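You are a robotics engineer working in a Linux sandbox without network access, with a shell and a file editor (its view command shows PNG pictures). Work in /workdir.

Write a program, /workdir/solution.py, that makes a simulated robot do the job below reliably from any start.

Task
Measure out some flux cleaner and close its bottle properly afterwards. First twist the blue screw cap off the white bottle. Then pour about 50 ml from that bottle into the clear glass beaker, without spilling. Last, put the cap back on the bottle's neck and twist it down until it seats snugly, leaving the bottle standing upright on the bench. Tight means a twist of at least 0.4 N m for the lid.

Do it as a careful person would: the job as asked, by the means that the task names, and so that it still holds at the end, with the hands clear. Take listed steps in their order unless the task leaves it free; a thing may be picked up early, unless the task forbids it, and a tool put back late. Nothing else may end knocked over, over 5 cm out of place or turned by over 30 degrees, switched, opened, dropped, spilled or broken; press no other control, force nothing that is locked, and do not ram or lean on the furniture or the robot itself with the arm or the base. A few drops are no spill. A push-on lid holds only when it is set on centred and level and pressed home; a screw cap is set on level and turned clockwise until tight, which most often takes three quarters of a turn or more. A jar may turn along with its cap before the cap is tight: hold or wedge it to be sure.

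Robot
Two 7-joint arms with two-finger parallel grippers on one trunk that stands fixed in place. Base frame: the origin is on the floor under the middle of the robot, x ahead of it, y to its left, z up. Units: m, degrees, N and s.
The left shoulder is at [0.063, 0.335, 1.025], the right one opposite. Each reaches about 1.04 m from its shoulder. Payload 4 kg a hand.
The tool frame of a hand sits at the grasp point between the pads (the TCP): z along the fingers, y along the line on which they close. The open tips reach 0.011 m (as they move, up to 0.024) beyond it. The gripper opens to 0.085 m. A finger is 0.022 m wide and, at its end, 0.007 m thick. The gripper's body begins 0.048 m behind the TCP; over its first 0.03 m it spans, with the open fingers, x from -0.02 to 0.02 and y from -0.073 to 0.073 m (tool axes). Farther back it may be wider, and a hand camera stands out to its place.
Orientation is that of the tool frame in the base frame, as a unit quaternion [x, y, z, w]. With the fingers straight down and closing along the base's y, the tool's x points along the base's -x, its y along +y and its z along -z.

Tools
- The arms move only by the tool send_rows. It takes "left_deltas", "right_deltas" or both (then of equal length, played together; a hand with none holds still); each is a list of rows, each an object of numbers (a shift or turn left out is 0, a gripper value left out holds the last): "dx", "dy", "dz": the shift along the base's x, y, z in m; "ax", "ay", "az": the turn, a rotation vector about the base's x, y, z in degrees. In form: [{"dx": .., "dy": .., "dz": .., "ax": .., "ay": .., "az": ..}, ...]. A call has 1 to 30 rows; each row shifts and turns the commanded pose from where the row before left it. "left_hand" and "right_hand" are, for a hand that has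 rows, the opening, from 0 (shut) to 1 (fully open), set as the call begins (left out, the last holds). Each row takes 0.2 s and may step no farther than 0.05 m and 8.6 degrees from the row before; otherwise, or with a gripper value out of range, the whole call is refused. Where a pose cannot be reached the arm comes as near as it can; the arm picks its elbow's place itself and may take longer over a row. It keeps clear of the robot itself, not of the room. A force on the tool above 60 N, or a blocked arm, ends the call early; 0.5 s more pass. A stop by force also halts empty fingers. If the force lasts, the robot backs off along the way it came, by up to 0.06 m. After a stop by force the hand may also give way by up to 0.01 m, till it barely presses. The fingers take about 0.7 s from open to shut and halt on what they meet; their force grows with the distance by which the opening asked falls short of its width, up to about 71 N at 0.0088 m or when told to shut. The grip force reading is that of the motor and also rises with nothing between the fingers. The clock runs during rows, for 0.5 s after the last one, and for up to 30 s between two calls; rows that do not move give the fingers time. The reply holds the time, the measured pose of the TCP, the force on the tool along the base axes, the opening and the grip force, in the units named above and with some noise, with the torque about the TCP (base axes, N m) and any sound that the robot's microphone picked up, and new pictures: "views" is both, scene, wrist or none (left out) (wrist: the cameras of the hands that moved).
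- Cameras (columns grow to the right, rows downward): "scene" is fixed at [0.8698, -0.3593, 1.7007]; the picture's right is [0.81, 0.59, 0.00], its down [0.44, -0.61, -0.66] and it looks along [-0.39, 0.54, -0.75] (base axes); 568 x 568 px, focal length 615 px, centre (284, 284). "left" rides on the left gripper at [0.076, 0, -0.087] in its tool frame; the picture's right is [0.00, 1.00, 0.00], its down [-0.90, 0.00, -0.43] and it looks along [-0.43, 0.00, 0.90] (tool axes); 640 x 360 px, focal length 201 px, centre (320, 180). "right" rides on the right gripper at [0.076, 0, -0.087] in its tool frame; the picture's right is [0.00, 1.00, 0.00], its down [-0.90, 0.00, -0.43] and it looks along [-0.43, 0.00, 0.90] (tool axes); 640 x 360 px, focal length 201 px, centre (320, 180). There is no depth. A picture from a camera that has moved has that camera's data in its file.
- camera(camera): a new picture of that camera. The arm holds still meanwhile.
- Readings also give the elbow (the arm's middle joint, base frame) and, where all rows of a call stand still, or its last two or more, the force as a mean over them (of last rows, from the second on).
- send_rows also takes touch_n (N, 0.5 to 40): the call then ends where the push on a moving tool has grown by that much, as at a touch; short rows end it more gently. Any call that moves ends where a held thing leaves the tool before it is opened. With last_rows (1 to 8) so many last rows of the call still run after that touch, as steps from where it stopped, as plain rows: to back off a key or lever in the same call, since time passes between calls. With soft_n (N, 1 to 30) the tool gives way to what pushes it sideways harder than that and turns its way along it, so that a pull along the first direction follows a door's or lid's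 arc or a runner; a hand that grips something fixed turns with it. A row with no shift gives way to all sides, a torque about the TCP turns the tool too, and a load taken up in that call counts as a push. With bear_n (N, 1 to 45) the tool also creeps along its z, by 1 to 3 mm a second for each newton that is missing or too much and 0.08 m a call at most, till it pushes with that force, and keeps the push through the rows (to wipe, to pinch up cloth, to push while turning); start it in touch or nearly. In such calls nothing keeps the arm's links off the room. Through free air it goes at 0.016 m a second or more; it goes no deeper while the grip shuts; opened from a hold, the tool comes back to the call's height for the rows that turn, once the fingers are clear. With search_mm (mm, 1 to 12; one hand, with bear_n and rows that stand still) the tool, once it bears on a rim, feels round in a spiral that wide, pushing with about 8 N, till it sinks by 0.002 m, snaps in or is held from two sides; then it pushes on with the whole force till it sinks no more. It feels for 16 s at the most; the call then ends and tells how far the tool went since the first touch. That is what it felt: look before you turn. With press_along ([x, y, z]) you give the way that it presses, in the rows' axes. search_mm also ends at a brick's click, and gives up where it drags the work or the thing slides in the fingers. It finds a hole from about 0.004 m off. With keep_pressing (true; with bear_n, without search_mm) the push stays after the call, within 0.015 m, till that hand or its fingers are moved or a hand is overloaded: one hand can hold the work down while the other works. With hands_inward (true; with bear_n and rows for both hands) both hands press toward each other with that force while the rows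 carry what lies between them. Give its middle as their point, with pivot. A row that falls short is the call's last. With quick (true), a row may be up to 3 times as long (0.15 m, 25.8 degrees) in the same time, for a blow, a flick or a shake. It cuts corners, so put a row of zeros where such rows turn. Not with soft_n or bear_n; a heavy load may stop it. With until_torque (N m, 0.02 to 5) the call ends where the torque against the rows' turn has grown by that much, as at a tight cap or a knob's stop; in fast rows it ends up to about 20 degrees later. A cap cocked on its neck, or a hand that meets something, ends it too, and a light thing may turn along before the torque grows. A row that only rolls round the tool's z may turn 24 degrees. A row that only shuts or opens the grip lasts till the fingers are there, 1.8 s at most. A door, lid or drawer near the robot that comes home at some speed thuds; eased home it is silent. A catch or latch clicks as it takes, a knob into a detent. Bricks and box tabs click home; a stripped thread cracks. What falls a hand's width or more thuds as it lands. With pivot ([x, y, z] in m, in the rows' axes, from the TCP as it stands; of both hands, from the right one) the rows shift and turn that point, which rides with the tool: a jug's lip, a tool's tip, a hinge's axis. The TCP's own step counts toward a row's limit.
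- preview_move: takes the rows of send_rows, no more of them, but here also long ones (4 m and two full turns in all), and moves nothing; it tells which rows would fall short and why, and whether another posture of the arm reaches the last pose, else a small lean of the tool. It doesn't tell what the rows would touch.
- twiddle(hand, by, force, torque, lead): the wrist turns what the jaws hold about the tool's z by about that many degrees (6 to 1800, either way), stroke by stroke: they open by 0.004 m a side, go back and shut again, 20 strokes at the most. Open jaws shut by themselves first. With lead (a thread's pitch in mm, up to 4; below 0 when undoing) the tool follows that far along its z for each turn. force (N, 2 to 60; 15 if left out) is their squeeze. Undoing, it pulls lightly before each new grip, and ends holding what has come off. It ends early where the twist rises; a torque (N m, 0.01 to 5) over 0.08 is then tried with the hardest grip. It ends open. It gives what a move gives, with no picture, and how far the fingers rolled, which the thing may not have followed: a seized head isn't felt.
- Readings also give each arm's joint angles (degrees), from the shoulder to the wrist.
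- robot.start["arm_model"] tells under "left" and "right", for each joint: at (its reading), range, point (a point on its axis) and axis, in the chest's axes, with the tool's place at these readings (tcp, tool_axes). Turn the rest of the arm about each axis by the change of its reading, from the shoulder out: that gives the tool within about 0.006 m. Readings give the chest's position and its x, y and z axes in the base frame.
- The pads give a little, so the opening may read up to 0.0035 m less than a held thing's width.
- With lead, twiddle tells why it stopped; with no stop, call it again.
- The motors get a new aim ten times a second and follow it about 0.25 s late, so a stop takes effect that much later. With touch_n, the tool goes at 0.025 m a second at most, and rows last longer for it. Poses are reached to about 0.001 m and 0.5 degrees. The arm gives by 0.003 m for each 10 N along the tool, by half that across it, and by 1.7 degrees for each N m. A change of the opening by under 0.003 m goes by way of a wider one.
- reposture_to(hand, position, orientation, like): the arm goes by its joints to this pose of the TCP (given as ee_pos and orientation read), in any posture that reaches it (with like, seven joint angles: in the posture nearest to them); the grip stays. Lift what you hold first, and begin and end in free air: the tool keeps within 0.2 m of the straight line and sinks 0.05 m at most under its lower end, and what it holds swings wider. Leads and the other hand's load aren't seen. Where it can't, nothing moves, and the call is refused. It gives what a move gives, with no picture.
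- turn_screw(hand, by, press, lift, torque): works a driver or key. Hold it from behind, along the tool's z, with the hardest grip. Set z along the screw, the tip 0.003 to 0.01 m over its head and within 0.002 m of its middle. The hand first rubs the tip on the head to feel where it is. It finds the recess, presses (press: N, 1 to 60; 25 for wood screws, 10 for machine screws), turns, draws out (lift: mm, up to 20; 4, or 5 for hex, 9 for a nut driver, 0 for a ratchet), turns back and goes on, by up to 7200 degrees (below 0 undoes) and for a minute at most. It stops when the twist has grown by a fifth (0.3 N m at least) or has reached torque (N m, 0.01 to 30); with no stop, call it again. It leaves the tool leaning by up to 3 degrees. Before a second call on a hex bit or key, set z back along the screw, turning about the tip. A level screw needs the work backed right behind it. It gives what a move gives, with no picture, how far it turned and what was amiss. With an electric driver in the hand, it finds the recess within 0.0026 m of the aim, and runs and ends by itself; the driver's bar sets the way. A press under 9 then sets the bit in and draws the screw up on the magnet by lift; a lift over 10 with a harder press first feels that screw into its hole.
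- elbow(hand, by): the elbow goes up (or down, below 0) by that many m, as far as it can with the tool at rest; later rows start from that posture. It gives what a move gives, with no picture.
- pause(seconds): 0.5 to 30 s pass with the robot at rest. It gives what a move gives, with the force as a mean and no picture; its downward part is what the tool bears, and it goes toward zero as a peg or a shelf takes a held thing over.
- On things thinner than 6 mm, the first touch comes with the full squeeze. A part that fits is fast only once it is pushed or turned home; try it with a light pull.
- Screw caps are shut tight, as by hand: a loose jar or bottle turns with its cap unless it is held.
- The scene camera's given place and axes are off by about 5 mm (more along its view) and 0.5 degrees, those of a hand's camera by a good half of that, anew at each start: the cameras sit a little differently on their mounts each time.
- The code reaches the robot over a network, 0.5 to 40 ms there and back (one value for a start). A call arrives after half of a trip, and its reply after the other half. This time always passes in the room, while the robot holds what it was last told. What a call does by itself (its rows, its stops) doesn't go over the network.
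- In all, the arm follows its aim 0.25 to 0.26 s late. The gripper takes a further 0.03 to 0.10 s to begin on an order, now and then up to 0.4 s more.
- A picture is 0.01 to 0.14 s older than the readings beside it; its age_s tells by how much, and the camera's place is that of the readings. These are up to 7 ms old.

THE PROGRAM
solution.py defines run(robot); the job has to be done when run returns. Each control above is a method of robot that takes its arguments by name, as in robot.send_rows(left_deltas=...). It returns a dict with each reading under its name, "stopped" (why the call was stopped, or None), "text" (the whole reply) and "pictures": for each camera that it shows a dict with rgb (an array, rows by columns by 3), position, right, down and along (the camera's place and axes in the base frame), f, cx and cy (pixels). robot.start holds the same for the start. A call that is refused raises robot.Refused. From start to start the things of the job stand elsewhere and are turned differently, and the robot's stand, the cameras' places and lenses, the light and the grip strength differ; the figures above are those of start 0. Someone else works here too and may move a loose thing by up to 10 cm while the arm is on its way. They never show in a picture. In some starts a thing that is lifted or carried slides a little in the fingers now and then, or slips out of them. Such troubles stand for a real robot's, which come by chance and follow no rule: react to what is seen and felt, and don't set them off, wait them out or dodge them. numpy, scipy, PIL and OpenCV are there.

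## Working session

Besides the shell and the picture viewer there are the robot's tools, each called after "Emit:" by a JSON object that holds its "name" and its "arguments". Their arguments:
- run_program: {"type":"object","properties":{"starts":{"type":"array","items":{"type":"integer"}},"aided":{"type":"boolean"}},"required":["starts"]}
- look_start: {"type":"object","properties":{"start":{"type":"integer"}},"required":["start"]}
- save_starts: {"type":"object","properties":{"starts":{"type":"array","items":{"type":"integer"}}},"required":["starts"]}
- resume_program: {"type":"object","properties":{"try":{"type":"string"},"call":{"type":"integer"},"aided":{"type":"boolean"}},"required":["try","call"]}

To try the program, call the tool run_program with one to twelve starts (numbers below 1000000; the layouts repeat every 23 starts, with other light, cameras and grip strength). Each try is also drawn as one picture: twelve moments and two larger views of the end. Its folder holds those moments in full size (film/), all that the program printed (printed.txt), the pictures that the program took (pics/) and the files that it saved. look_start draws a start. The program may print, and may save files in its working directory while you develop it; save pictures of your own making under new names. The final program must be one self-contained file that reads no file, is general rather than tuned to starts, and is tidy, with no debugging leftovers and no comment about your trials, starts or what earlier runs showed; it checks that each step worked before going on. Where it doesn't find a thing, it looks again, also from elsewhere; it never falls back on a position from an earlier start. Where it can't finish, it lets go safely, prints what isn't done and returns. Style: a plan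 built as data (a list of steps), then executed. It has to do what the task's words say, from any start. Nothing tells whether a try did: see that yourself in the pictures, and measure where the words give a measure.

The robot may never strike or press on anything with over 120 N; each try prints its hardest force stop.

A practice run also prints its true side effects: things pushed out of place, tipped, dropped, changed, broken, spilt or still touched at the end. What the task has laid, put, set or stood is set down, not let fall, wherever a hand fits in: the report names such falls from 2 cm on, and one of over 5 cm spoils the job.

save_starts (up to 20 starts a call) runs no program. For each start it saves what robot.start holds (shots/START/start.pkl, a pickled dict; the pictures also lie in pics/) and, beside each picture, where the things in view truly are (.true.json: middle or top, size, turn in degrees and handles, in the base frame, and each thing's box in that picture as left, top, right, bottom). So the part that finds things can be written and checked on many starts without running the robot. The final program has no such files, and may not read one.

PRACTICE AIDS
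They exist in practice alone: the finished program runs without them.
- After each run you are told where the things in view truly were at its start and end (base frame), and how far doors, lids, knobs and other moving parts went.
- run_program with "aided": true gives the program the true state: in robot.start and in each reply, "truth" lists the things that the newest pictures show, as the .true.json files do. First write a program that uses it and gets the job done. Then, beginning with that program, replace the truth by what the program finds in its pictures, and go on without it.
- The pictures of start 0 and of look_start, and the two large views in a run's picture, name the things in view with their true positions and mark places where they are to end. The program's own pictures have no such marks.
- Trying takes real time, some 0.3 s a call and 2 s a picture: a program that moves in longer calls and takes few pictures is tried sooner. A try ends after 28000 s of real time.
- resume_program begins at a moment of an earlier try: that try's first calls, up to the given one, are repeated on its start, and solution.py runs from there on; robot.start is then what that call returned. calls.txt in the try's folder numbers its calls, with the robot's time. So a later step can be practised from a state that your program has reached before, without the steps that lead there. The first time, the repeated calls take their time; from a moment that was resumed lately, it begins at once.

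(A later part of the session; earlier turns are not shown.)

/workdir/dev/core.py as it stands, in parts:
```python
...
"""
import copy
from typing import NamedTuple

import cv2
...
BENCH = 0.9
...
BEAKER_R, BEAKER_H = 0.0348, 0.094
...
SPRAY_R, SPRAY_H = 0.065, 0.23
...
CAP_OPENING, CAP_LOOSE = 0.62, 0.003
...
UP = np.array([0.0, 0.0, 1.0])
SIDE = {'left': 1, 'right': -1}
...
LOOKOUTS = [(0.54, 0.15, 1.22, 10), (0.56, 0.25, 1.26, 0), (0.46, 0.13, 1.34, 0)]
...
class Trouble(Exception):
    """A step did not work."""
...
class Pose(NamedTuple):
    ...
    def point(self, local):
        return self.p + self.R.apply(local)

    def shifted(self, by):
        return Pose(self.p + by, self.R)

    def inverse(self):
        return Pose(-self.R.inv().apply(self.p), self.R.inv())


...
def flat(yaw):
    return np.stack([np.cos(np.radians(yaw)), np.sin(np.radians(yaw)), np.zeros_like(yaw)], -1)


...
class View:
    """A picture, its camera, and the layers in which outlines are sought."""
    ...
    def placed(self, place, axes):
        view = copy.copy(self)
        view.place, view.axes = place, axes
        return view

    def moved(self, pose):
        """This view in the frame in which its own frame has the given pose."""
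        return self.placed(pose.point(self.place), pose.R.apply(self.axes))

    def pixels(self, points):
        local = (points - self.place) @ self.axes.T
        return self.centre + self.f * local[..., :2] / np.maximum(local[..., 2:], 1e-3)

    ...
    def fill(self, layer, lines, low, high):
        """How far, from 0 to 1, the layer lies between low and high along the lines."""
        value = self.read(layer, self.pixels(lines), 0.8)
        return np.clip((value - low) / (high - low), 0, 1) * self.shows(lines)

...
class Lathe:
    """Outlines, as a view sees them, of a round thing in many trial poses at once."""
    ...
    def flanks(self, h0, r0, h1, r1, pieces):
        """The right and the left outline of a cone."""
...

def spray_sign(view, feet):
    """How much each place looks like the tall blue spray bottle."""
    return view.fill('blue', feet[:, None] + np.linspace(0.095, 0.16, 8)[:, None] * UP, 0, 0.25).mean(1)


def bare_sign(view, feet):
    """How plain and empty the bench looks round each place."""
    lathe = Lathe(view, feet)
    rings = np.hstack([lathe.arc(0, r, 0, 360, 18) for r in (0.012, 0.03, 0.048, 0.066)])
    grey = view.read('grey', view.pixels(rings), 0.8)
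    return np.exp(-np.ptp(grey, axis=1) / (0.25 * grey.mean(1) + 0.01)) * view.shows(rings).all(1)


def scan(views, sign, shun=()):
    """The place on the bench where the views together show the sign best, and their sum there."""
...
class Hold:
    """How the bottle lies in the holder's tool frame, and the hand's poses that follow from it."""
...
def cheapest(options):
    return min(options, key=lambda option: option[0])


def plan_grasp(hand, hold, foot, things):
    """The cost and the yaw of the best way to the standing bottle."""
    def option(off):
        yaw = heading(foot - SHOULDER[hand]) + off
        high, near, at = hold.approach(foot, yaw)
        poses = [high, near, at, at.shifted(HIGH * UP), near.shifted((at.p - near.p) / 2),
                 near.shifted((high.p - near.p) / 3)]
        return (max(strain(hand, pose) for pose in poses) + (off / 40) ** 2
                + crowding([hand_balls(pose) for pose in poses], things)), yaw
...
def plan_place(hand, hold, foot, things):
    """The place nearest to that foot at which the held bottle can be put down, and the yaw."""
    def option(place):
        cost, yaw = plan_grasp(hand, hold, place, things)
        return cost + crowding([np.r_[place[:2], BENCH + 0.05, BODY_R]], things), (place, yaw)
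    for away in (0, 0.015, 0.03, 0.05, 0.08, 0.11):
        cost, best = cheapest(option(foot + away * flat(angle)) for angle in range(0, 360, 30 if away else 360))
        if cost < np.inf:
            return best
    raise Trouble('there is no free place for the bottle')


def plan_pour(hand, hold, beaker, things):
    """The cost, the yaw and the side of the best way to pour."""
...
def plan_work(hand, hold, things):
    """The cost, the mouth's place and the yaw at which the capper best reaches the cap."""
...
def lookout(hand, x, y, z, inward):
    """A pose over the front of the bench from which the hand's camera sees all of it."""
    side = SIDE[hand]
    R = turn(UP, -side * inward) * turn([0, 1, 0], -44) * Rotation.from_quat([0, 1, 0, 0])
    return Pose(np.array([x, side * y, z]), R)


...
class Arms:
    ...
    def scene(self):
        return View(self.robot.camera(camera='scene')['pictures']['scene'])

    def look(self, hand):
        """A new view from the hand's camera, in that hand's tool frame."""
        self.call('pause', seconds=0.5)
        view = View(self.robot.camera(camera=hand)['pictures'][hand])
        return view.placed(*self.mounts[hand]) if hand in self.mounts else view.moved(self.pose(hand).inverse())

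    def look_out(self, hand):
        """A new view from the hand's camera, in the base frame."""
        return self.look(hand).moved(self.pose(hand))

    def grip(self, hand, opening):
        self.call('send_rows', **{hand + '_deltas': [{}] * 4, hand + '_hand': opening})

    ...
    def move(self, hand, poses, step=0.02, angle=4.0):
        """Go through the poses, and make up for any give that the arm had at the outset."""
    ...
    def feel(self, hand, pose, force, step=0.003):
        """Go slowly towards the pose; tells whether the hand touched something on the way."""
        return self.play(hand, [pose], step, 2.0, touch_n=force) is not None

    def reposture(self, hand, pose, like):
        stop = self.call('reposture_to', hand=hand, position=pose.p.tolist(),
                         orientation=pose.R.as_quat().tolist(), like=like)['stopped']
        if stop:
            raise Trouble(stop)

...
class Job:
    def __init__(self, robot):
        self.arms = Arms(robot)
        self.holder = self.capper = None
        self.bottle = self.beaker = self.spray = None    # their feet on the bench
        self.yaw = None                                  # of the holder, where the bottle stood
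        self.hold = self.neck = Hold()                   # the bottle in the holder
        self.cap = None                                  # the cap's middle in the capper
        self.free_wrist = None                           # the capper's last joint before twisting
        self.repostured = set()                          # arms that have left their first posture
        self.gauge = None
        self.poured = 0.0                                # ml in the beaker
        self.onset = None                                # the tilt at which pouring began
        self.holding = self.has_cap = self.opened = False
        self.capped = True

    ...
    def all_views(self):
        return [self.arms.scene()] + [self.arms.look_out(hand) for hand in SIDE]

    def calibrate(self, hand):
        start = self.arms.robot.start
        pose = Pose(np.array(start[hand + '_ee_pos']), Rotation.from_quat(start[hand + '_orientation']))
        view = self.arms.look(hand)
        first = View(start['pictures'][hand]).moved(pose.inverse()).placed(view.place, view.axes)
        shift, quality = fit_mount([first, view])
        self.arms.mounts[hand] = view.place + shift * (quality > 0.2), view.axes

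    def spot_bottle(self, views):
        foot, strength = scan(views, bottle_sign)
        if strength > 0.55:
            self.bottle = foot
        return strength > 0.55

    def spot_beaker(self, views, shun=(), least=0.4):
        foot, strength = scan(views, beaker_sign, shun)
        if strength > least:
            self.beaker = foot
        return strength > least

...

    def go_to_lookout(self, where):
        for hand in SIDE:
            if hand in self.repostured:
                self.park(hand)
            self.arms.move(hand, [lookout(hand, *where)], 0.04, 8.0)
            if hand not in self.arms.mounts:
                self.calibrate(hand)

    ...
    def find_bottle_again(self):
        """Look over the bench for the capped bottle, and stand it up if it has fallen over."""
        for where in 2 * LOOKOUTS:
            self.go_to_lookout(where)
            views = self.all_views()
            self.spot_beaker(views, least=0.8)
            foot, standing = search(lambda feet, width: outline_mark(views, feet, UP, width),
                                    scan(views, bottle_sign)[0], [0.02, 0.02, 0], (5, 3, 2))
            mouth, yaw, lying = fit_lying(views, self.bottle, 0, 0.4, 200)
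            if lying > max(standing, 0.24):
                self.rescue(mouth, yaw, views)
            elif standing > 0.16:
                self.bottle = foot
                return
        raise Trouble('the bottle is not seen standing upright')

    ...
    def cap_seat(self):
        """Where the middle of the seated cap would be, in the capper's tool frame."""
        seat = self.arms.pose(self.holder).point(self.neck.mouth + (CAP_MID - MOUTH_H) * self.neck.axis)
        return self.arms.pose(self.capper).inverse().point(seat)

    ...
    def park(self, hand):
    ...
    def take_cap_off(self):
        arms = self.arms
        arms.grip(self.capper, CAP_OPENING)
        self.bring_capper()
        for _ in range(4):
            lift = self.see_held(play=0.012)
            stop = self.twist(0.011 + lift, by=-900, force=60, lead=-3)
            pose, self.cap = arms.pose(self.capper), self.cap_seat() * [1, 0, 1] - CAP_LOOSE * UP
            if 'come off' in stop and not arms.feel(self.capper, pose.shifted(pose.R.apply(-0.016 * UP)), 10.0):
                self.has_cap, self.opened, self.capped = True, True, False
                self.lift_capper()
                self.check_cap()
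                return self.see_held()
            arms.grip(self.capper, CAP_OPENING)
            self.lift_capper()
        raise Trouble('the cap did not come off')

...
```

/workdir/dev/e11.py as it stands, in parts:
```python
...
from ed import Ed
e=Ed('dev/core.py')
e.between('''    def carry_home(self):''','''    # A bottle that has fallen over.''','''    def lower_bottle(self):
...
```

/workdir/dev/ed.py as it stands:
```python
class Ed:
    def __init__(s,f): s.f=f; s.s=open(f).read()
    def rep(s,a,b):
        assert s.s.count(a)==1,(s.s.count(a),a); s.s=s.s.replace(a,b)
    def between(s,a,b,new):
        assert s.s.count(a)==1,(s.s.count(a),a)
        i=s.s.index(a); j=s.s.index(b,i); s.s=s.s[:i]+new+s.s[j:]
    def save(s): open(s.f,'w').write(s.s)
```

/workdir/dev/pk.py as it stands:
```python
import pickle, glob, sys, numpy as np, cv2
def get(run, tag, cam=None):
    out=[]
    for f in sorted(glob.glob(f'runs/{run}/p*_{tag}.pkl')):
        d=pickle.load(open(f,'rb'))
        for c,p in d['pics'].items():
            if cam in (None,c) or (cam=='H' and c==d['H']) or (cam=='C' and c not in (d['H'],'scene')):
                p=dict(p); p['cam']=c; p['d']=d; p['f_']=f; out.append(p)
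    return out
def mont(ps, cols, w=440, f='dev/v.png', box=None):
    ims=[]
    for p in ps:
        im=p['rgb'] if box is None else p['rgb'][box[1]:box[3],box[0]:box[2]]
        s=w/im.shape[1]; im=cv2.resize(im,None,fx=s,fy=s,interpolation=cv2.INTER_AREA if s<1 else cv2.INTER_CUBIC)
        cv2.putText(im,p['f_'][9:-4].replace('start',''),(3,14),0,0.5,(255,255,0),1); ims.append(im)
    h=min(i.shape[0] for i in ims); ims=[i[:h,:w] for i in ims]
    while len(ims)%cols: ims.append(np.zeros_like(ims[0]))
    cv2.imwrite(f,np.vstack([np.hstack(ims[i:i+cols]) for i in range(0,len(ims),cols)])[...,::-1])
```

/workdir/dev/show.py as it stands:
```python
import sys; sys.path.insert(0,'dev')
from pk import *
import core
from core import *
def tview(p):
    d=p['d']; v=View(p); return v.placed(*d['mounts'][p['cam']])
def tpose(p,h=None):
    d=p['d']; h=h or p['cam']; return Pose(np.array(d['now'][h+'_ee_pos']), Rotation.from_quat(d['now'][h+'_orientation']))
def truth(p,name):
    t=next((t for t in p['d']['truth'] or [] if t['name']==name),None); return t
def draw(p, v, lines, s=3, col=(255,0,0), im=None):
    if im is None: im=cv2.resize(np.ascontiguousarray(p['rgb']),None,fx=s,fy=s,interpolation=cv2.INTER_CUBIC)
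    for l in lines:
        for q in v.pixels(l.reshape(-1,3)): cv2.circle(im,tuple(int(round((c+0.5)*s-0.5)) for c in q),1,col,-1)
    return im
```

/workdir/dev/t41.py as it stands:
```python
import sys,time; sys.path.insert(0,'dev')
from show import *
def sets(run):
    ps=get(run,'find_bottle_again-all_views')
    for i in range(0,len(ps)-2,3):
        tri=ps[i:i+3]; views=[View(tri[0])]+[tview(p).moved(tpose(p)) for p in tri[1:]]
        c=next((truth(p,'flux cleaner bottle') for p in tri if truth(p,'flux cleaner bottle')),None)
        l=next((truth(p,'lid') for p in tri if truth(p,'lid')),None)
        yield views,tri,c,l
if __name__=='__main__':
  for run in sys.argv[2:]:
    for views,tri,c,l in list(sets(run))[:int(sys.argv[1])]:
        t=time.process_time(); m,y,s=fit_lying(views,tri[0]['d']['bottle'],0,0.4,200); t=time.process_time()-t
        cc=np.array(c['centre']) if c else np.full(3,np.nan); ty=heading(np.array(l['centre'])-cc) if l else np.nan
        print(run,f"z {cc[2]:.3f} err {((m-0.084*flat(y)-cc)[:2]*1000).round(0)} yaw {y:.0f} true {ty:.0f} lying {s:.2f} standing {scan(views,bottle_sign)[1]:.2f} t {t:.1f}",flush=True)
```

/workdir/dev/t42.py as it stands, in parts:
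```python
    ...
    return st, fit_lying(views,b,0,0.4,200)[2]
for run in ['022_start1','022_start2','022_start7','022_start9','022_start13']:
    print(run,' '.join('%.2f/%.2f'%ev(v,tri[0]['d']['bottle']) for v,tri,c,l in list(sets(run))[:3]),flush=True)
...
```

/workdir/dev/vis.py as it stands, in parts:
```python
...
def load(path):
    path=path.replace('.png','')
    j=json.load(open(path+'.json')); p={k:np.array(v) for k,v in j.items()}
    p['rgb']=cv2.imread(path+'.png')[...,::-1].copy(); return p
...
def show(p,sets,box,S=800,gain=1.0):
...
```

Emit:
{"name": "run_program", "arguments": {"starts": [100,101,102,103,104,105,106,107,108,109,110,111]}}

```text
start 100: the program ran to its end; ended at 316 s after 130 calls; force stops 0; side effects: none; picture: runs/025_start100/film.png
truly, at the start (base frame, m): flux cleaner bottle middle [0.892, 0.23, 0.984], turned 142.0 degrees; lab beaker middle [0.687, -0.012, 0.947], turned -38.0 degrees
truly, at the end (base frame, m): flux cleaner bottle middle [0.891, 0.231, 0.984], turned 149.0 degrees; lab beaker middle [0.687, -0.012, 0.947], turned -38.0 degrees; lid middle [0.891, 0.231, 1.063], turned -119.0 degrees; flux cleaner spray bottle trigger middle [1.027, 0.241, 1.08], turned to -0.0 degrees (shut 0.0, open 20.0); flux cleaner spray bottle middle [1.027, 0.21, 1.012], turned -90.0 degrees; lot card middle [0.71, 0.37, 0.9], turned -93.0 degrees; ink pad middle [0.94, 0.4, 0.908], turned -90.0 degrees; rubber stamp middle [0.91, 0.53, 0.939], turned -90.0 degrees; lot card middle [0.71, 0.53, 0.9], turned -88.0 degrees; marker pen middle [0.72, -0.4, 0.909], turned -70.0 degrees
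truly, parts that move: flux cleaner spray bottle trigger turns from 0 (shut) to 20 (open) degrees: -0 at the start, -0 to -0 on the way, -0 at the end; left side bench drawer slides from 0 (shut) to 415 (open) mm: 0 at the start, 0 to 0 on the way, 0 at the end; right side bench drawer slides from 0 (shut) to 415 (open) mm: 0 at the start, 0 to 0 on the way, 0 at the end
Done: about 50 ml poured, cap tight, bottle standing.

start 101: the program ran to its end; ended at 300 s after 120 calls; force stops 0; side effects: none; picture: runs/025_start101/film.png
truly, at the start (base frame, m): flux cleaner bottle middle [0.84, 0.088, 0.984], turned 135.0 degrees; lab beaker middle [0.957, -0.022, 0.947], turned -124.0 degrees
truly, at the end (base frame, m): flux cleaner bottle middle [0.84, 0.089, 0.984], turned 134.0 degrees; lab beaker middle [0.957, -0.022, 0.947], turned -124.0 degrees; lid middle [0.84, 0.089, 1.063], turned -135.0 degrees; steel parts dish middle [0.755, -0.17, 0.921], turned -90.0 degrees; flux cleaner spray bottle trigger middle [1.055, 0.241, 1.08], turned to -0.0 degrees (shut 0.0, open 20.0); flux cleaner spray bottle middle [1.055, 0.21, 1.012], turned -90.0 degrees; lot card middle [0.56, 0.37, 0.9], turned -93.0 degrees; lot card middle [0.56, 0.53, 0.9], turned -88.0 degrees; ink pad middle [0.79, 0.4, 0.908], turned -90.0 degrees
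truly, parts that move: flux cleaner spray bottle trigger turns from 0 (shut) to 20 (open) degrees: -0 at the start, -0 to -0 on the way, -0 at the end
Done: about 53 ml poured, cap tight, bottle standing.

start 102: the program ran to its end; ended at 311 s after 127 calls; force stops 0; side effects: none; picture: runs/025_start102/film.png
truly, at the start (base frame, m): flux cleaner bottle middle [0.837, -0.059, 0.984], turned 87.0 degrees; lab beaker middle [0.873, 0.041, 0.947], turned -87.0 degrees
truly, at the end (base frame, m): flux cleaner bottle middle [0.837, -0.061, 0.984], turned 78.0 degrees; lab beaker middle [0.873, 0.041, 0.947], turned -87.0 degrees; lid middle [0.837, -0.061, 1.063], turned 169.0 degrees; steel parts dish middle [0.682, -0.27, 0.921], turned -90.0 degrees; flux cleaner spray bottle middle [0.982, 0.11, 1.012], turned -90.0 degrees; flux cleaner spray bottle trigger middle [0.982, 0.141, 1.08], turned to -0.0 degrees (shut 0.0, open 20.0); lot card middle [0.71, 0.43, 0.9], turned -88.0 degrees
truly, parts that move: flux cleaner spray bottle trigger turns from 0 (shut) to 20 (open) degrees: -0 at the start, -0 to -0 on the way, -0 at the end; left side bench drawer slides from 0 (shut) to 415 (open) mm: 0 at the start, 0 to 0 on the way, 0 at the end; parts scale tare button slides from 0 (shut) to 2 (open) mm: -0 at the start, -0 to -0 on the way, -0 at the end
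Done: about 53 ml poured, cap tight, bottle standing.

start 103: the program ran to its end; ended at 313 s after 125 calls; force stops 0; side effects: none; picture: runs/025_start103/film.png
truly, at the start (base frame, m): flux cleaner bottle middle [0.852, -0.071, 0.984], turned -42.0 degrees; lab beaker middle [0.804, -0.281, 0.947], turned 106.0 degrees
truly, at the end (base frame, m): flux cleaner bottle middle [0.852, -0.072, 0.984], turned -57.0 degrees; lab beaker middle [0.804, -0.281, 0.947], turned 106.0 degrees; lid middle [0.852, -0.072, 1.063], turned 42.0 degrees; steel parts dish middle [0.674, -0.22, 0.921], turned -90.0 degrees; flux cleaner spray bottle middle [0.974, 0.16, 1.012], turned -90.0 degrees; flux cleaner spray bottle trigger middle [0.974, 0.191, 1.08], turned to -0.0 degrees (shut 0.0, open 20.0); marker pen middle [0.72, -0.45, 0.909], turned -70.0 degrees; lot card middle [0.71, 0.32, 0.9], turned -93.0 degrees
truly, parts that move: flux cleaner spray bottle trigger turns from 0 (shut) to 20 (open) degrees: -0 at the start, -0 to -0 on the way, -0 at the end; left side bench drawer slides from 0 (shut) to 415 (open) mm: 0 at the start, 0 to 0 on the way, 0 at the end; parts scale tare button slides from 0 (shut) to 2 (open) mm: -0 at the start, -0 to -0 on the way, -0 at the end; desk fan vanes turns from 0 (shut) to 180 (open) degrees: 0 at the start, 0 to 0 on the way, 0 at the end
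Done: about 48 ml poured, cap tight, bottle standing.

start 104: the program ran to its end; ended at 299 s after 125 calls; force stops 0; side effects: none; picture: runs/025_start104/film.png
truly, at the start (base frame, m): flux cleaner bottle middle [0.701, 0.189, 0.984], turned 29.0 degrees; lab beaker middle [0.843, 0.031, 0.947], turned -68.0 degrees; lid middle [0.701, 0.189, 1.063], turned 29.0 degrees
truly, at the end (base frame, m): flux cleaner bottle middle [0.7, 0.188, 0.984], turned 25.0 degrees; lab beaker middle [0.843, 0.031, 0.947], turned -69.0 degrees; lid middle [0.7, 0.188, 1.063], turned 116.0 degrees; lot card middle [0.76, 0.32, 0.9], turned -93.0 degrees; steel parts dish middle [0.81, -0.138, 0.921], turned -90.0 degrees; lot card middle [0.76, 0.48, 0.9], turned -88.0 degrees
truly, parts that move: left side bench drawer slides from 0 (shut) to 415 (open) mm: 0 at the start, 0 to 0 on the way, 0 at the end; flux cleaner spray bottle trigger turns from 0 (shut) to 20 (open) degrees: -0 at the start, -0 to -0 on the way, -0 at the end; parts scale tare button slides from 0 (shut) to 2 (open) mm: -0 at the start, -0 to -0 on the way, -0 at the end
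Done: about 54 ml poured, cap tight, bottle standing.

start 105: the program ran to its end; ended at 307 s after 124 calls; force stops 0; side effects: none; picture: runs/025_start105/film.png
truly, at the start (base frame, m): flux cleaner bottle middle [0.781, 0.057, 0.984], turned -114.0 degrees; lab beaker middle [0.951, -0.126, 0.947], turned 151.0 degrees
truly, at the end (base frame, m): flux cleaner bottle middle [0.781, 0.057, 0.984], turned -107.0 degrees; lab beaker middle [0.951, -0.126, 0.947], turned 151.0 degrees; lid middle [0.781, 0.057, 1.063], turned -18.0 degrees; steel parts dish middle [0.81, -0.081, 0.921], turned -90.0 degrees; lot card middle [0.76, 0.37, 0.9], turned -93.0 degrees
truly, parts that move: flux cleaner spray bottle trigger turns from 0 (shut) to 20 (open) degrees: -0 at the start, -0 to -0 on the way, -0 at the end; left side bench drawer slides from 0 (shut) to 415 (open) mm: 0 at the start, 0 to 0 on the way, 0 at the end
Done: about 47 ml poured, cap tight, bottle standing.

start 106: the program ran to its end; ended at 330 s after 136 calls; force stops 0; side effects: none; picture: runs/025_start106/film.png
truly, at the start (base frame, m): flux cleaner bottle middle [0.772, 0.113, 0.984], turned 98.0 degrees; lab beaker middle [0.928, 0.052, 0.947], turned 89.0 degrees
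truly, at the end (base frame, m): flux cleaner bottle middle [0.772, 0.115, 0.984], turned 107.0 degrees; lab beaker middle [0.928, 0.052, 0.947], turned 89.0 degrees; lid middle [0.772, 0.115, 1.063], turned -159.0 degrees; steel parts dish middle [0.76, -0.061, 0.921], turned -90.0 degrees; lot card middle [0.71, 0.37, 0.9], turned -93.0 degrees; flux cleaner spray bottle middle [1.06, 0.319, 1.012], turned -90.0 degrees; flux cleaner spray bottle trigger middle [1.06, 0.35, 1.08], turned to -0.0 degrees (shut 0.0, open 20.0); ink pad middle [0.94, 0.4, 0.908], turned -90.0 degrees
truly, parts that move: flux cleaner spray bottle trigger turns from 0 (shut) to 20 (open) degrees: -0 at the start, -0 to -0 on the way, -0 at the end; left side bench drawer slides from 0 (shut) to 415 (open) mm: 0 at the start, 0 to 0 on the way, 0 at the end; parts scale tare button slides from 0 (shut) to 2 (open) mm: -0 at the start, -0 to -0 on the way, -0 at the end
Done: about 49 ml poured, cap tight, bottle standing.

start 107: the program ran to its end; ended at 342 s after 131 calls; force stops 0; side effects: none; picture: runs/025_start107/film.png
truly, at the start (base frame, m): flux cleaner bottle middle [0.645, 0.147, 0.984], turned 61.0 degrees; lab beaker middle [0.801, 0.002, 0.947], turned 154.0 degrees; lid middle [0.645, 0.147, 1.063], turned 61.0 degrees
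truly, at the end (base frame, m): flux cleaner bottle middle [0.645, 0.147, 0.984], turned 55.0 degrees; lab beaker middle [0.801, 0.002, 0.947], turned 154.0 degrees; lid middle [0.645, 0.147, 1.063], turned 150.0 degrees; lot card middle [0.71, 0.32, 0.9], turned -93.0 degrees
truly, parts that move: left side bench drawer slides from 0 (shut) to 415 (open) mm: 0 at the start, 0 to 0 on the way, 0 at the end; parts scale tare button slides from 0 (shut) to 2 (open) mm: -0 at the start, -0 to -0 on the way, -0 at the end; flux cleaner spray bottle trigger turns from 0 (shut) to 20 (open) degrees: -0 at the start, -0 to -0 on the way, -0 at the end
Done: about 54 ml poured, cap tight, bottle standing.

start 108: the program ran to its end; ended at 305 s after 126 calls; force stops 0; side effects: none; picture: runs/025_start108/film.png
truly, at the start (base frame, m): flux cleaner bottle middle [0.985, 0.02, 0.984], turned 170.0 degrees; lab beaker middle [0.842, 0.113, 0.947], turned -80.0 degrees
truly, at the end (base frame, m): flux cleaner bottle middle [0.984, 0.019, 0.984], turned 166.0 degrees; lab beaker middle [0.842, 0.113, 0.947], turned -80.0 degrees; lid middle [0.984, 0.019, 1.063], turned -98.0 degrees; steel parts dish middle [0.886, -0.17, 0.921], turned -90.0 degrees; flux cleaner spray bottle trigger middle [1.186, 0.241, 1.08], turned to -0.0 degrees (shut 0.0, open 20.0); flux cleaner spray bottle middle [1.186, 0.21, 1.012], turned -90.0 degrees
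truly, parts that move: flux cleaner spray bottle trigger turns from 0 (shut) to 20 (open) degrees: -0 at the start, -0 to -0 on the way, -0 at the end; left side bench drawer slides from 0 (shut) to 415 (open) mm: 0 at the start, 0 to 0 on the way, 0 at the end; parts scale tare button slides from 0 (shut) to 2 (open) mm: -0 at the start, -0 to -0 on the way, -0 at the end
Done: about 50 ml poured, cap tight, bottle standing.

start 109: the program ran to its end; ended at 124 s after 72 calls; force stops 0; side effects: none; picture: runs/025_start109/film.png
truly, at the start (base frame, m): flux cleaner bottle middle [0.812, 0.227, 0.984], turned 55.0 degrees; lab beaker middle [0.681, 0.06, 0.947], turned 143.0 degrees
truly, at the end (base frame, m): flux cleaner bottle middle [0.812, 0.227, 0.984], turned 55.0 degrees; lab beaker middle [0.681, 0.06, 0.947], turned 143.0 degrees; lid middle [0.812, 0.227, 1.063], turned 55.0 degrees; lot card middle [0.71, 0.32, 0.9], turned -93.0 degrees; marker pen middle [0.72, -0.45, 0.909], turned -70.0 degrees
Not done: pick up the bottle (the bottle could not be gripped).
Not done: twist the cap off (an earlier step failed).
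Not done: pour 50 ml into the beaker (an earlier step failed).
Not done: screw the cap back on (an earlier step failed).
Not done: stand the bottle on the bench (an earlier step failed).

start 110: the program ran to its end; ended at 314 s after 134 calls; force stops 0; side effects: none; picture: runs/025_start110/film.png
truly, at the start (base frame, m): flux cleaner bottle middle [0.814, 0.11, 0.984], turned 36.0 degrees; lab beaker middle [0.78, -0.06, 0.947], turned 37.0 degrees
truly, at the end (base frame, m): flux cleaner bottle middle [0.787, 0.094, 0.984], turned 16.0 degrees; lab beaker middle [0.78, -0.06, 0.947], turned 37.0 degrees; lid middle [0.787, 0.094, 1.063], turned 106.0 degrees; lot card middle [0.66, 0.27, 0.9], turned -93.0 degrees; flux cleaner spray bottle trigger middle [1.01, 0.198, 1.08], turned to -0.0 degrees (shut 0.0, open 20.0); flux cleaner spray bottle middle [1.01, 0.167, 1.012], turned -90.0 degrees; ink pad middle [0.89, 0.3, 0.908], turned -90.0 degrees; steel parts dish middle [0.71, -0.212, 0.921], turned -90.0 degrees; lot card middle [0.66, 0.43, 0.9], turned -88.0 degrees; rubber stamp middle [0.86, 0.43, 0.939], turned -90.0 degrees; parts scale tare button middle [0.624, 0.615, 0.919], slid to -0.0 (shut 0.0, open 0.002)
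truly, parts that move: parts scale tare button slides from 0 (shut) to 2 (open) mm: -0 at the start, -0 to -0 on the way, -0 at the end; flux cleaner spray bottle trigger turns from 0 (shut) to 20 (open) degrees: -0 at the start, -0 to -0 on the way, -0 at the end
Done: about 48 ml poured, cap tight, bottle standing.

start 111: the program ran to its end; ended at 112 s after 63 calls; force stops 0; side effects: none; picture: runs/025_start111/film.png
truly, at the start (base frame, m): flux cleaner bottle middle [0.861, 0.185, 0.984], turned -31.0 degrees; lab beaker middle [0.827, -0.118, 0.947], turned 62.0 degrees
truly, at the end (base frame, m): flux cleaner bottle middle [0.861, 0.185, 0.984], turned -31.0 degrees; lab beaker middle [0.827, -0.118, 0.947], turned 62.0 degrees; lid middle [0.861, 0.185, 1.063], turned -31.0 degrees; lot card middle [0.71, 0.32, 0.9], turned -93.0 degrees; marker pen middle [0.72, -0.45, 0.909], turned -70.0 degrees
Not done: pick up the bottle (the bottle could not be gripped).
Not done: twist the cap off (an earlier step failed).
Not done: pour 50 ml into the beaker (an earlier step failed).
Not done: screw the cap back on (an earlier step failed).
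Not done: stand the bottle on the bench (an earlier step failed).
```

```bash
cd /workdir && for k in 109 111; do awk '{printf "%s ", $4}' runs/025_start$k/calls.txt | sed 's/send_rows/S/g; s/camera/C/g; s/pause/p/g; s/reposture_to/R/g'; echo; ls runs/025_start$k/pics | grep png | tr '\n' ' '; echo; done; cat runs/025_start109/pics/009_left.json
```

```text
S S p C S p C p C p C S S S S S C p C p C S S S S S C p C p C S S S S C p C p C S S S S S C p C p C S S S S S C p C p C S S S S S C p C p C S S 
000_left.png 000_right.png 000_scene.png 004_left.png 008_right.png 010_left.png 012_right.png 020_scene.png 022_left.png 024_right.png 032_scene.png 034_left.png 036_right.png 042_scene.png 044_left.png 046_right.png 053_scene.png 055_left.png 057_right.png 065_scene.png 067_left.png 069_right.png 077_scene.png 079_left.png 081_right.png 
S p C S p C p C p C S S S S C p C p C S S S C p C p C S S S S C p C p C S S S S S C p C p C S S S C p C p C S S S C p C p C S 
000_left.png 000_right.png 000_scene.png 003_left.png 007_right.png 009_left.png 011_right.png 017_scene.png 019_left.png 021_right.png 026_scene.png 028_left.png 030_right.png 036_scene.png 038_left.png 040_right.png 048_scene.png 050_left.png 052_right.png 057_scene.png 059_left.png 061_right.png 066_scene.png 068_left.png 070_right.png cat: runs/025_start109/pics/009_left.json: No such file or directory
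```

View /workdir/runs/025_start109/film.png

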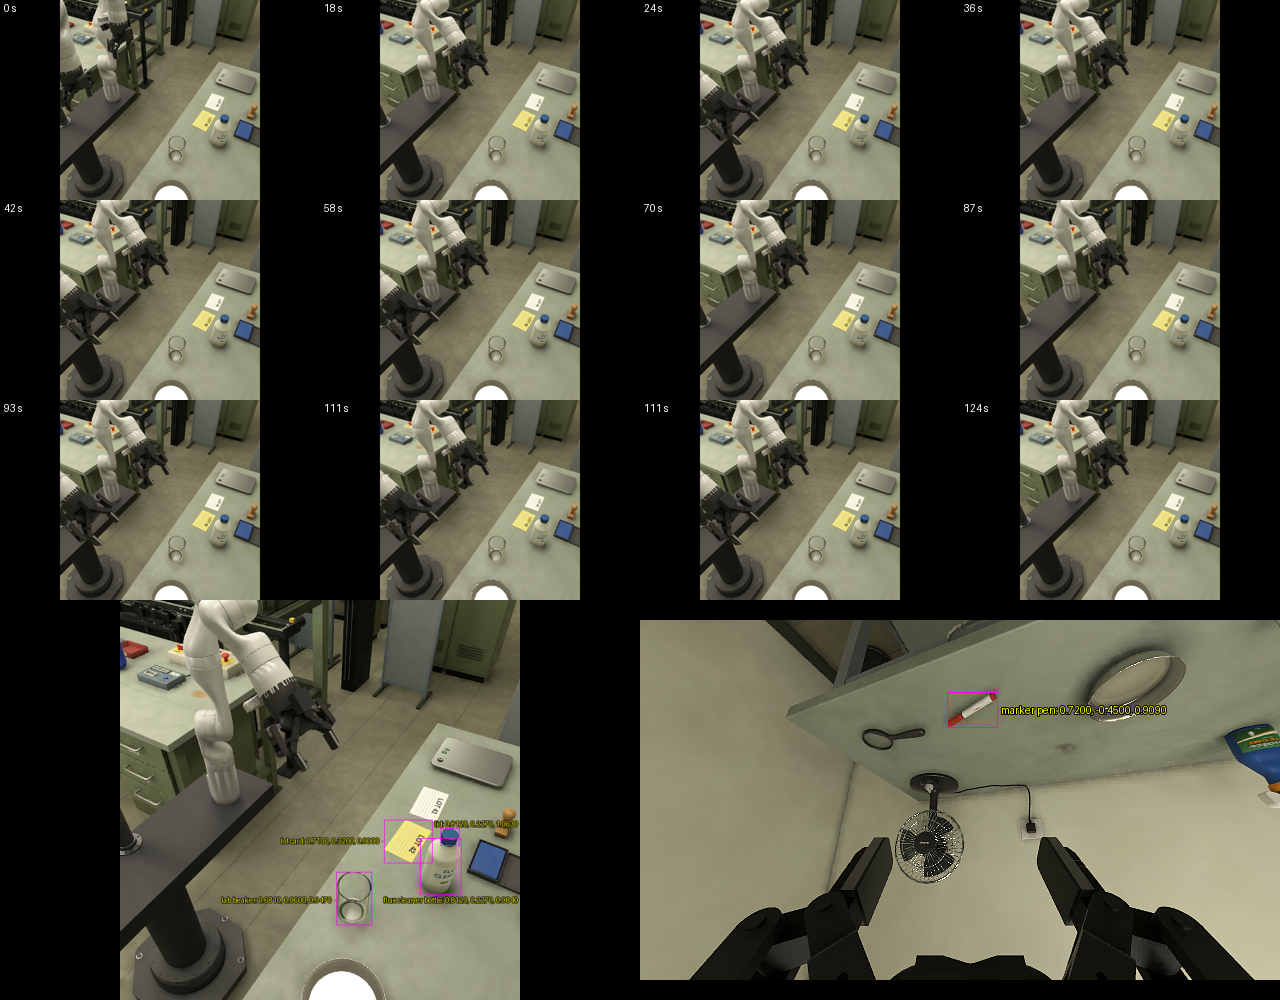

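```bash
cd /workdir && cat runs/025_start109/pics/010_left.json; echo; cat > dev/uv.py <<'E'
import sys,json,glob; sys.path.insert(0,'dev')
from core import *
from PIL import Image
def pic(f):
    j=json.load(open(f[:-4]+'.json')); j=j.get('camera_data',j)
    p={k:j[k] for k in j}; p['rgb']=np.array(Image.open(f).convert('RGB')); return p
def pics(run): return sorted(glob.glob(f'runs/{run}/pics/*.png'))
E
```

```text
{"position": [0.4272, 0.1691, 1.2274], "right": [0.1722, 0.9851, -0.0021], "down": [0.3407, -0.0575, 0.9384], "along": [0.9243, -0.1624, -0.3454], "f": 201.0, "cx": 320.0, "cy": 180.0, "age_s": 0.094}
```

```bash
cd /workdir && cat > dev/t43.py <<'E'
from uv import *
import pickle,os
L=pickle.load(open('dev/layouts.pkl','rb'))
for run in sorted(r for r in os.listdir('runs') if r.startswith(sys.argv[1])):
    k=int(run.split('start')[1]); f=pics(run); V=[View(pic(x)) for x in (f[2],f[5],f[6])]; T=L[k%23]
    b,sb=scan(V,bottle_sign); kk,sk=scan(V,beaker_sign); s,ss=scan(V,spray_sign,[b])
    e=lambda p,n: ((p-T.get(n,np.full(3,np.nan)))[:2]*1000).round(0)
    print(run,f"bottle {e(b,'flux cleaner bottle')} {sb:.2f} beaker {e(kk,'lab beaker')} {sk:.2f} spray {s[:2].round(3)} {e(s,'flux cleaner spray bottle')} {ss:.2f}",flush=True)
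E
python dev/t43.py 025
```

```text
025_start100 bottle [ 8. 11.] 2.08 beaker [ 3. -2.] 1.86 spray [0.996 0.193] [-31. -17.] 3.00
025_start101 bottle [9. 0.] 1.90 beaker [3. 2.] 1.15 spray [1.035 0.196] [-20. -14.] 3.00
025_start102 bottle [3. 6.] 2.51 beaker [ 3. -7.] 1.16 spray [0.963 0.091] [-19. -19.] 2.98
025_start103 bottle [9. 0.] 2.20 beaker [12.  3.] 1.41 spray [0.912 0.13 ] [-62. -30.] 2.16
025_start104 bottle [1. 1.] 2.58 beaker [ 3. -3.] 1.41 spray [1.071 0.217] [nan nan] 2.00
025_start105 bottle [-4.  4.] 2.10 beaker [-9. -2.] 0.54 spray [1.068 0.277] [nan nan] 2.00
025_start106 bottle [2. 5.] 2.22 beaker [-4. -6.] 1.00 spray [1.041 0.298] [nan nan] 3.00
025_start107 bottle [ 0. 16.] 2.45 beaker [-3. -1.] 1.90 spray [1.098 0.145] [nan nan] 2.00
025_start108 bottle [14.  8.] 2.17 beaker [7. 2.] 1.72 spray [1.173 0.196] [-13. -14.] 3.00
025_start109 bottle [ 7. 17.] 2.27 beaker [0. 4.] 1.56 spray [0.936 0.22 ] [nan nan] 2.42
025_start110 bottle [2. 5.] 2.00 beaker [ 9. -5.] 1.76 spray [0.876 0.175] [nan nan] 2.26
025_start111 bottle [3. 5.] 2.16 beaker [1. 2.] 1.54 spray [0.903 0.202] [nan nan] 2.22
```

```bash
cd /workdir && cat > dev/t44.py <<'E'
import sys; sys.path.insert(0,'dev')
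from show import *
import os,json
L=pickle.load(open('dev/layouts.pkl','rb'))
for f in glob.glob('runs/0[12]*_start*/p*.pkl'):
    k=int(f.split('start')[1].split('/')[0])%23
    if 'flux cleaner spray bottle' in L[k]: continue
    for t in pickle.load(open(f,'rb')).get('truth') or []:
        if t['name']=='flux cleaner spray bottle': L[k][t['name']]=np.r_[t['centre'][:2],BENCH]; print(k,t)
pickle.dump(L,open('dev/layouts.pkl','wb'))
print([k for k in L if 'flux cleaner spray bottle' not in L[k]])
ims=[]
for run,tag,i in (('021_start33','survey',0),('021_start33','survey',1),('021_start25','survey',0),('021_start31','put_bottle_down-see_standing',0)):
    p=get(run,tag)[i]; v=tview(p).moved(tpose(p)); s=L[int(run[9:])%23]['flux cleaner spray bottle']
    la=Lathe(v,s[None]); lines=[np.vstack([s+h*UP for h in (0,0.05,0.1,0.15,0.175,0.2,0.225)]),*la.flanks(0.01,0.04,0.09,0.04,4),*la.flanks(0.1,0.036,0.15,0.015,4)]
    im=draw(p,v,lines,4); c=(v.pixels(s+0.11*UP)*4).astype(int); im=np.pad(im,((300,300),(300,300),(0,0))); ims.append(im[c[1]+60:c[1]+540,c[0]+160:c[0]+440])
cv2.imwrite('dev/v.png',np.hstack(ims)[...,::-1])
E
python dev/t44.py | cut -c1-220
```

```text
12 {'name': 'flux cleaner spray bottle', 'centre': [1.11, 0.241, 1.012], 'size': [0.099, 0.052, 0.225], 'yaw': -90.0, 'tilt': 0, 'foot_top_z': [0.9, 1.125]}
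14 {'name': 'flux cleaner spray bottle', 'centre': [1.06, 0.319, 1.012], 'size': [0.099, 0.052, 0.225], 'yaw': -90.0, 'tilt': 0, 'foot_top_z': [0.9, 1.125]}
18 {'name': 'flux cleaner spray bottle', 'centre': [1.01, 0.167, 1.012], 'size': [0.099, 0.052, 0.225], 'yaw': -90.0, 'tilt': 0, 'foot_top_z': [0.9, 1.125]}
19 {'name': 'flux cleaner spray bottle', 'centre': [1.06, 0.097, 1.012], 'size': [0.099, 0.052, 0.225], 'yaw': -90.0, 'tilt': 0, 'foot_top_z': [0.9, 1.125]}
21 {'name': 'flux cleaner spray bottle', 'centre': [0.996, 0.16, 1.012], 'size': [0.099, 0.052, 0.225], 'yaw': -90.0, 'tilt': 0, 'foot_top_z': [0.9, 1.125]}
20 {'name': 'flux cleaner spray bottle', 'centre': [1.157, 0.21, 1.012], 'size': [0.099, 0.052, 0.225], 'yaw': -90.0, 'tilt': 0, 'foot_top_z': [0.9, 1.125]}
22 {'name': 'flux cleaner spray bottle', 'centre': [1.06, 0.219, 1.012], 'size': [0.099, 0.052, 0.225], 'yaw': -90.0, 'tilt': 0, 'foot_top_z': [0.9, 1.125]}
15 {'name': 'flux cleaner spray bottle', 'centre': [1.14, 0.16, 1.012], 'size': [0.099, 0.052, 0.225], 'yaw': -90.0, 'tilt': 0, 'foot_top_z': [0.9, 1.125]}
13 {'name': 'flux cleaner spray bottle', 'centre': [1.11, 0.299, 1.012], 'size': [0.099, 0.052, 0.225], 'yaw': -90.0, 'tilt': 0, 'foot_top_z': [0.9, 1.125]}
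0 {'name': 'flux cleaner spray bottle', 'centre': [1.06, 0.228, 1.012], 'size': [0.099, 0.052, 0.225], 'yaw': -90.0, 'tilt': 0, 'foot_top_z': [0.9, 1.125]}
17 {'name': 'flux cleaner spray bottle', 'centre': [1.06, 0.25, 1.012], 'size': [0.099, 0.052, 0.225], 'yaw': -90.0, 'tilt': 0, 'foot_top_z': [0.9, 1.125]}
[]
```

View /workdir/dev/v.png

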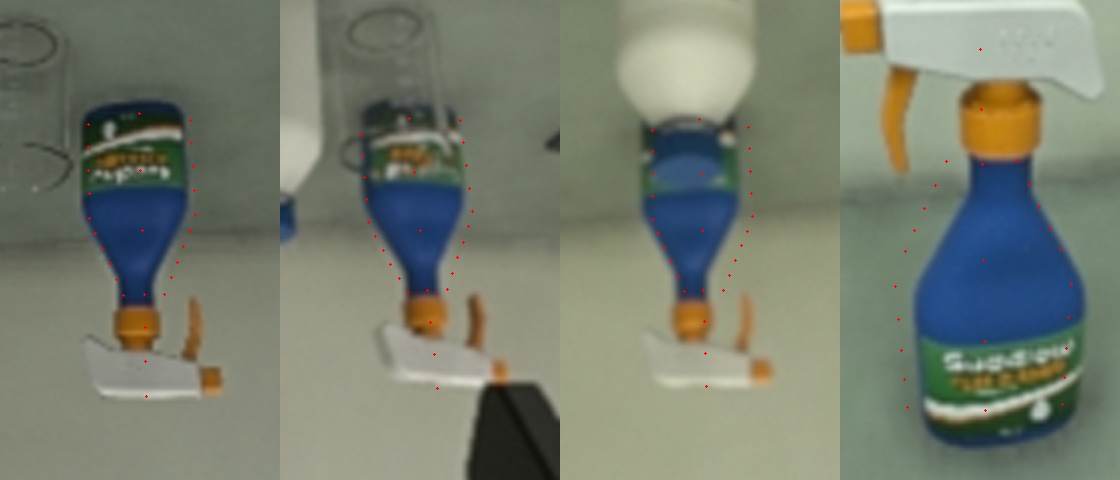

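```bash
cd /workdir && cat > dev/e12.py <<'E'
import sys; sys.path.insert(0,'dev')
from ed import Ed
e=Ed('dev/core.py')
e.between('def spray_sign(','def bare_sign(','''def spray_sign(view, feet):
    """How much each place looks like the spray bottle's blue shoulder under its orange collar."""
    shoulder, collar = (feet[:, None] + np.linspace(*heights, 6)[:, None] * UP
                        for heights in ((0.09, 0.148), (0.162, 0.178)))
    return view.fill('blue', shoulder, 0, 0.25).mean(1) * view.fill('blue', collar, -0.05, -0.3).mean(1)


''')
e.rep('''import copy
''','''import copy
import itertools
''')
e.between('''    def go_to_lookout(self, where):''','''            self.spot_beaker(views, least=0.8)
            foot, standing''','''    def spot_spray(self, views):
        foot, strength = scan(views, spray_sign)
        if strength > 0.8:
            self.spray = foot

    def go_to_lookout(self):
        """Bring both hands' cameras over the bench, each time to another place."""
        where = next(self.lookouts)
        for hand in SIDE:
            if hand in self.repostured:
                self.park(hand)
            self.arms.move(hand, [lookout(hand, *where)], 0.04, 8.0)
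            if hand not in self.arms.mounts:
                self.calibrate(hand)

    def survey(self):
        arms, views = self.arms, [View(self.arms.robot.start['pictures']['scene'])]
        for _ in LOOKOUTS:
            self.go_to_lookout()
            views = (views or [arms.scene()]) + [arms.look_out(hand) for hand in SIDE]
            if self.spot_bottle(views) and self.spot_beaker(views):
                return self.spot_spray(views)
            views = []
        raise Trouble('the bottle or the beaker is not to be seen')

    def find_bottle_again(self):
        """Look over the bench for the capped bottle, and stand it up if it has fallen over."""
        for _ in range(7):
            self.go_to_lookout()
            views = self.all_views()
            self.spot_spray(views)
''')
e.rep('''        self.gauge = None
''','''        self.lookouts = itertools.cycle(LOOKOUTS)
        self.gauge = None
''')
e.save()
E
python dev/e12.py && cat > dev/t45.py <<'E'
from uv import *
import pickle,os
import show
L=pickle.load(open('dev/layouts.pkl','rb'))
def feas(b,kk,s):
    tall=[(s,SPRAY_R,SPRAY_H)]; th=tall+[(kk,BEAKER_R+0.008,BEAKER_H+0.002)]
    return min(plan_grasp(h,Hold(),b,th)[0]+plan_pour(h,Hold(),kk,tall)[0]+plan_work(h,Hold(),th)[0] for h in SIDE)
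def rep(tag,k,V):
    T=L[k%23]; s,ss=scan(V,spray_sign)
    return f"{tag}:{((s-T['flux cleaner spray bottle'])[:2]*1000).round().astype(int)} {ss:.1f}"
out=[]
for run in sorted(os.listdir('runs')):
    k=int(run.split('start')[1])
    if run[:3] in('025',):
        f=pics(run); out.append(rep(k,k,[View(pic(x)) for x in (f[2],f[5],f[6])]))
    elif run[:3] in('014','015','016','019','021'):
        ps=show.get(run,'start','scene')+show.get(run,'survey')[:2]
        if len(ps)==3: out.append(rep(k,k,[View(ps[0])]+[show.tview(p).moved(show.tpose(p)) for p in ps[1:]]))
import t41
for run in ('022_start1','022_start2','022_start9','023_start12'):
    k=int(run[9:])
    for V,*_ in list(t41.sets(run))[1:3]: out.append(rep(f'L{k}',k,V))
print(' | '.join(out))
E
python dev/t45.py
```

```text
0:[-1 -5] 2.0 | 10:[-10  -4] 3.0 | 5:[ 2 -2] 2.0 | 7:[-13  -2] 3.0 | 8:[-7 -2] 3.0 | 9:[ -5 -14] 3.0 | 10:[-10  -4] 3.0 | 11:[-11  -9] 3.0 | 12:[-6 -3] 2.0 | 13:[-12  -1] 3.0 | 14:[-7 -6] 2.0 | 15:[ 3 -9] 2.0 | 16:[ 11 -11] 2.0 | 17:[-1 -9] 2.0 | 16:[  5 -14] 2.0 | 18:[ -2 -13] 2.0 | 19:[-7 -6] 3.0 | 20:[ -8 -14] 2.0 | 21:[-3 -6] 2.0 | 22:[-4 -5] 2.0 | 25:[ -8 -13] 2.0 | 31:[-10  -5] 3.0 | 33:[-7 -1] 3.0 | 39:[-13  -5] 2.0 | 100:[-16 -11] 3.0 | 101:[-2  4] 3.0 | 102:[-16  -7] 2.1 | 103:[ 1 -3] 2.0 | 104:[ -9 -12] 1.8 | 105:[-12  -1] 2.0 | 106:[-7 -6] 3.0 | 107:[9 3] 2.0 | 108:[2 1] 3.0 | 109:[5 0] 2.0 | 110:[ -8 -19] 2.0 | 111:[-16 -12] 2.0 | L1:[-8 -7] 3.0 | L1:[-8 -7] 3.0 | L2:[ -2 -19] 2.0 | L2:[ -8 -16] 2.0 | L9:[ -5 -14] 3.0 | L9:[ -2 -17] 3.0 | L12:[ -3 -12] 2.0 | L12:[-3 -9] 2.0
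```

```bash
cd /workdir && cat > dev/e13.py <<'E'
import sys; sys.path.insert(0,'dev')
from ed import Ed
e=Ed('dev/core.py')
e.rep('''        cost, best = cheapest(option(foot + away * flat(angle)) for angle in range(0, 360, 30 if away else 360))
''','''        angles = range(0, 360, 30) if away else [0]
        cost, best = cheapest(option(foot + away * flat(angle)) for angle in angles)
''')
e.rep('''        return view.placed(*self.mounts[hand]) if hand in self.mounts else view.moved(self.pose(hand).inverse())
''','''        if hand in self.mounts:
            return view.placed(*self.mounts[hand])
        return view.moved(self.pose(hand).inverse())
''')
e.rep('''            pose, self.cap = arms.pose(self.capper), self.cap_seat() * [1, 0, 1] - CAP_LOOSE * UP
            if 'come off' in stop and not arms.feel(self.capper, pose.shifted(pose.R.apply(-0.016 * UP)), 10.0):
''','''            self.cap = self.cap_seat() * [1, 0, 1] - CAP_LOOSE * UP
            pose = arms.pose(self.capper)
            pulled = Pose(pose.point(-0.016 * UP), pose.R)
            if 'come off' in stop and not arms.feel(self.capper, pulled, 10.0):
''')
e.save()
E
python dev/e13.py && cp dev/core.py solution.py && python -c "import solution"
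```

```text
(no output)
```

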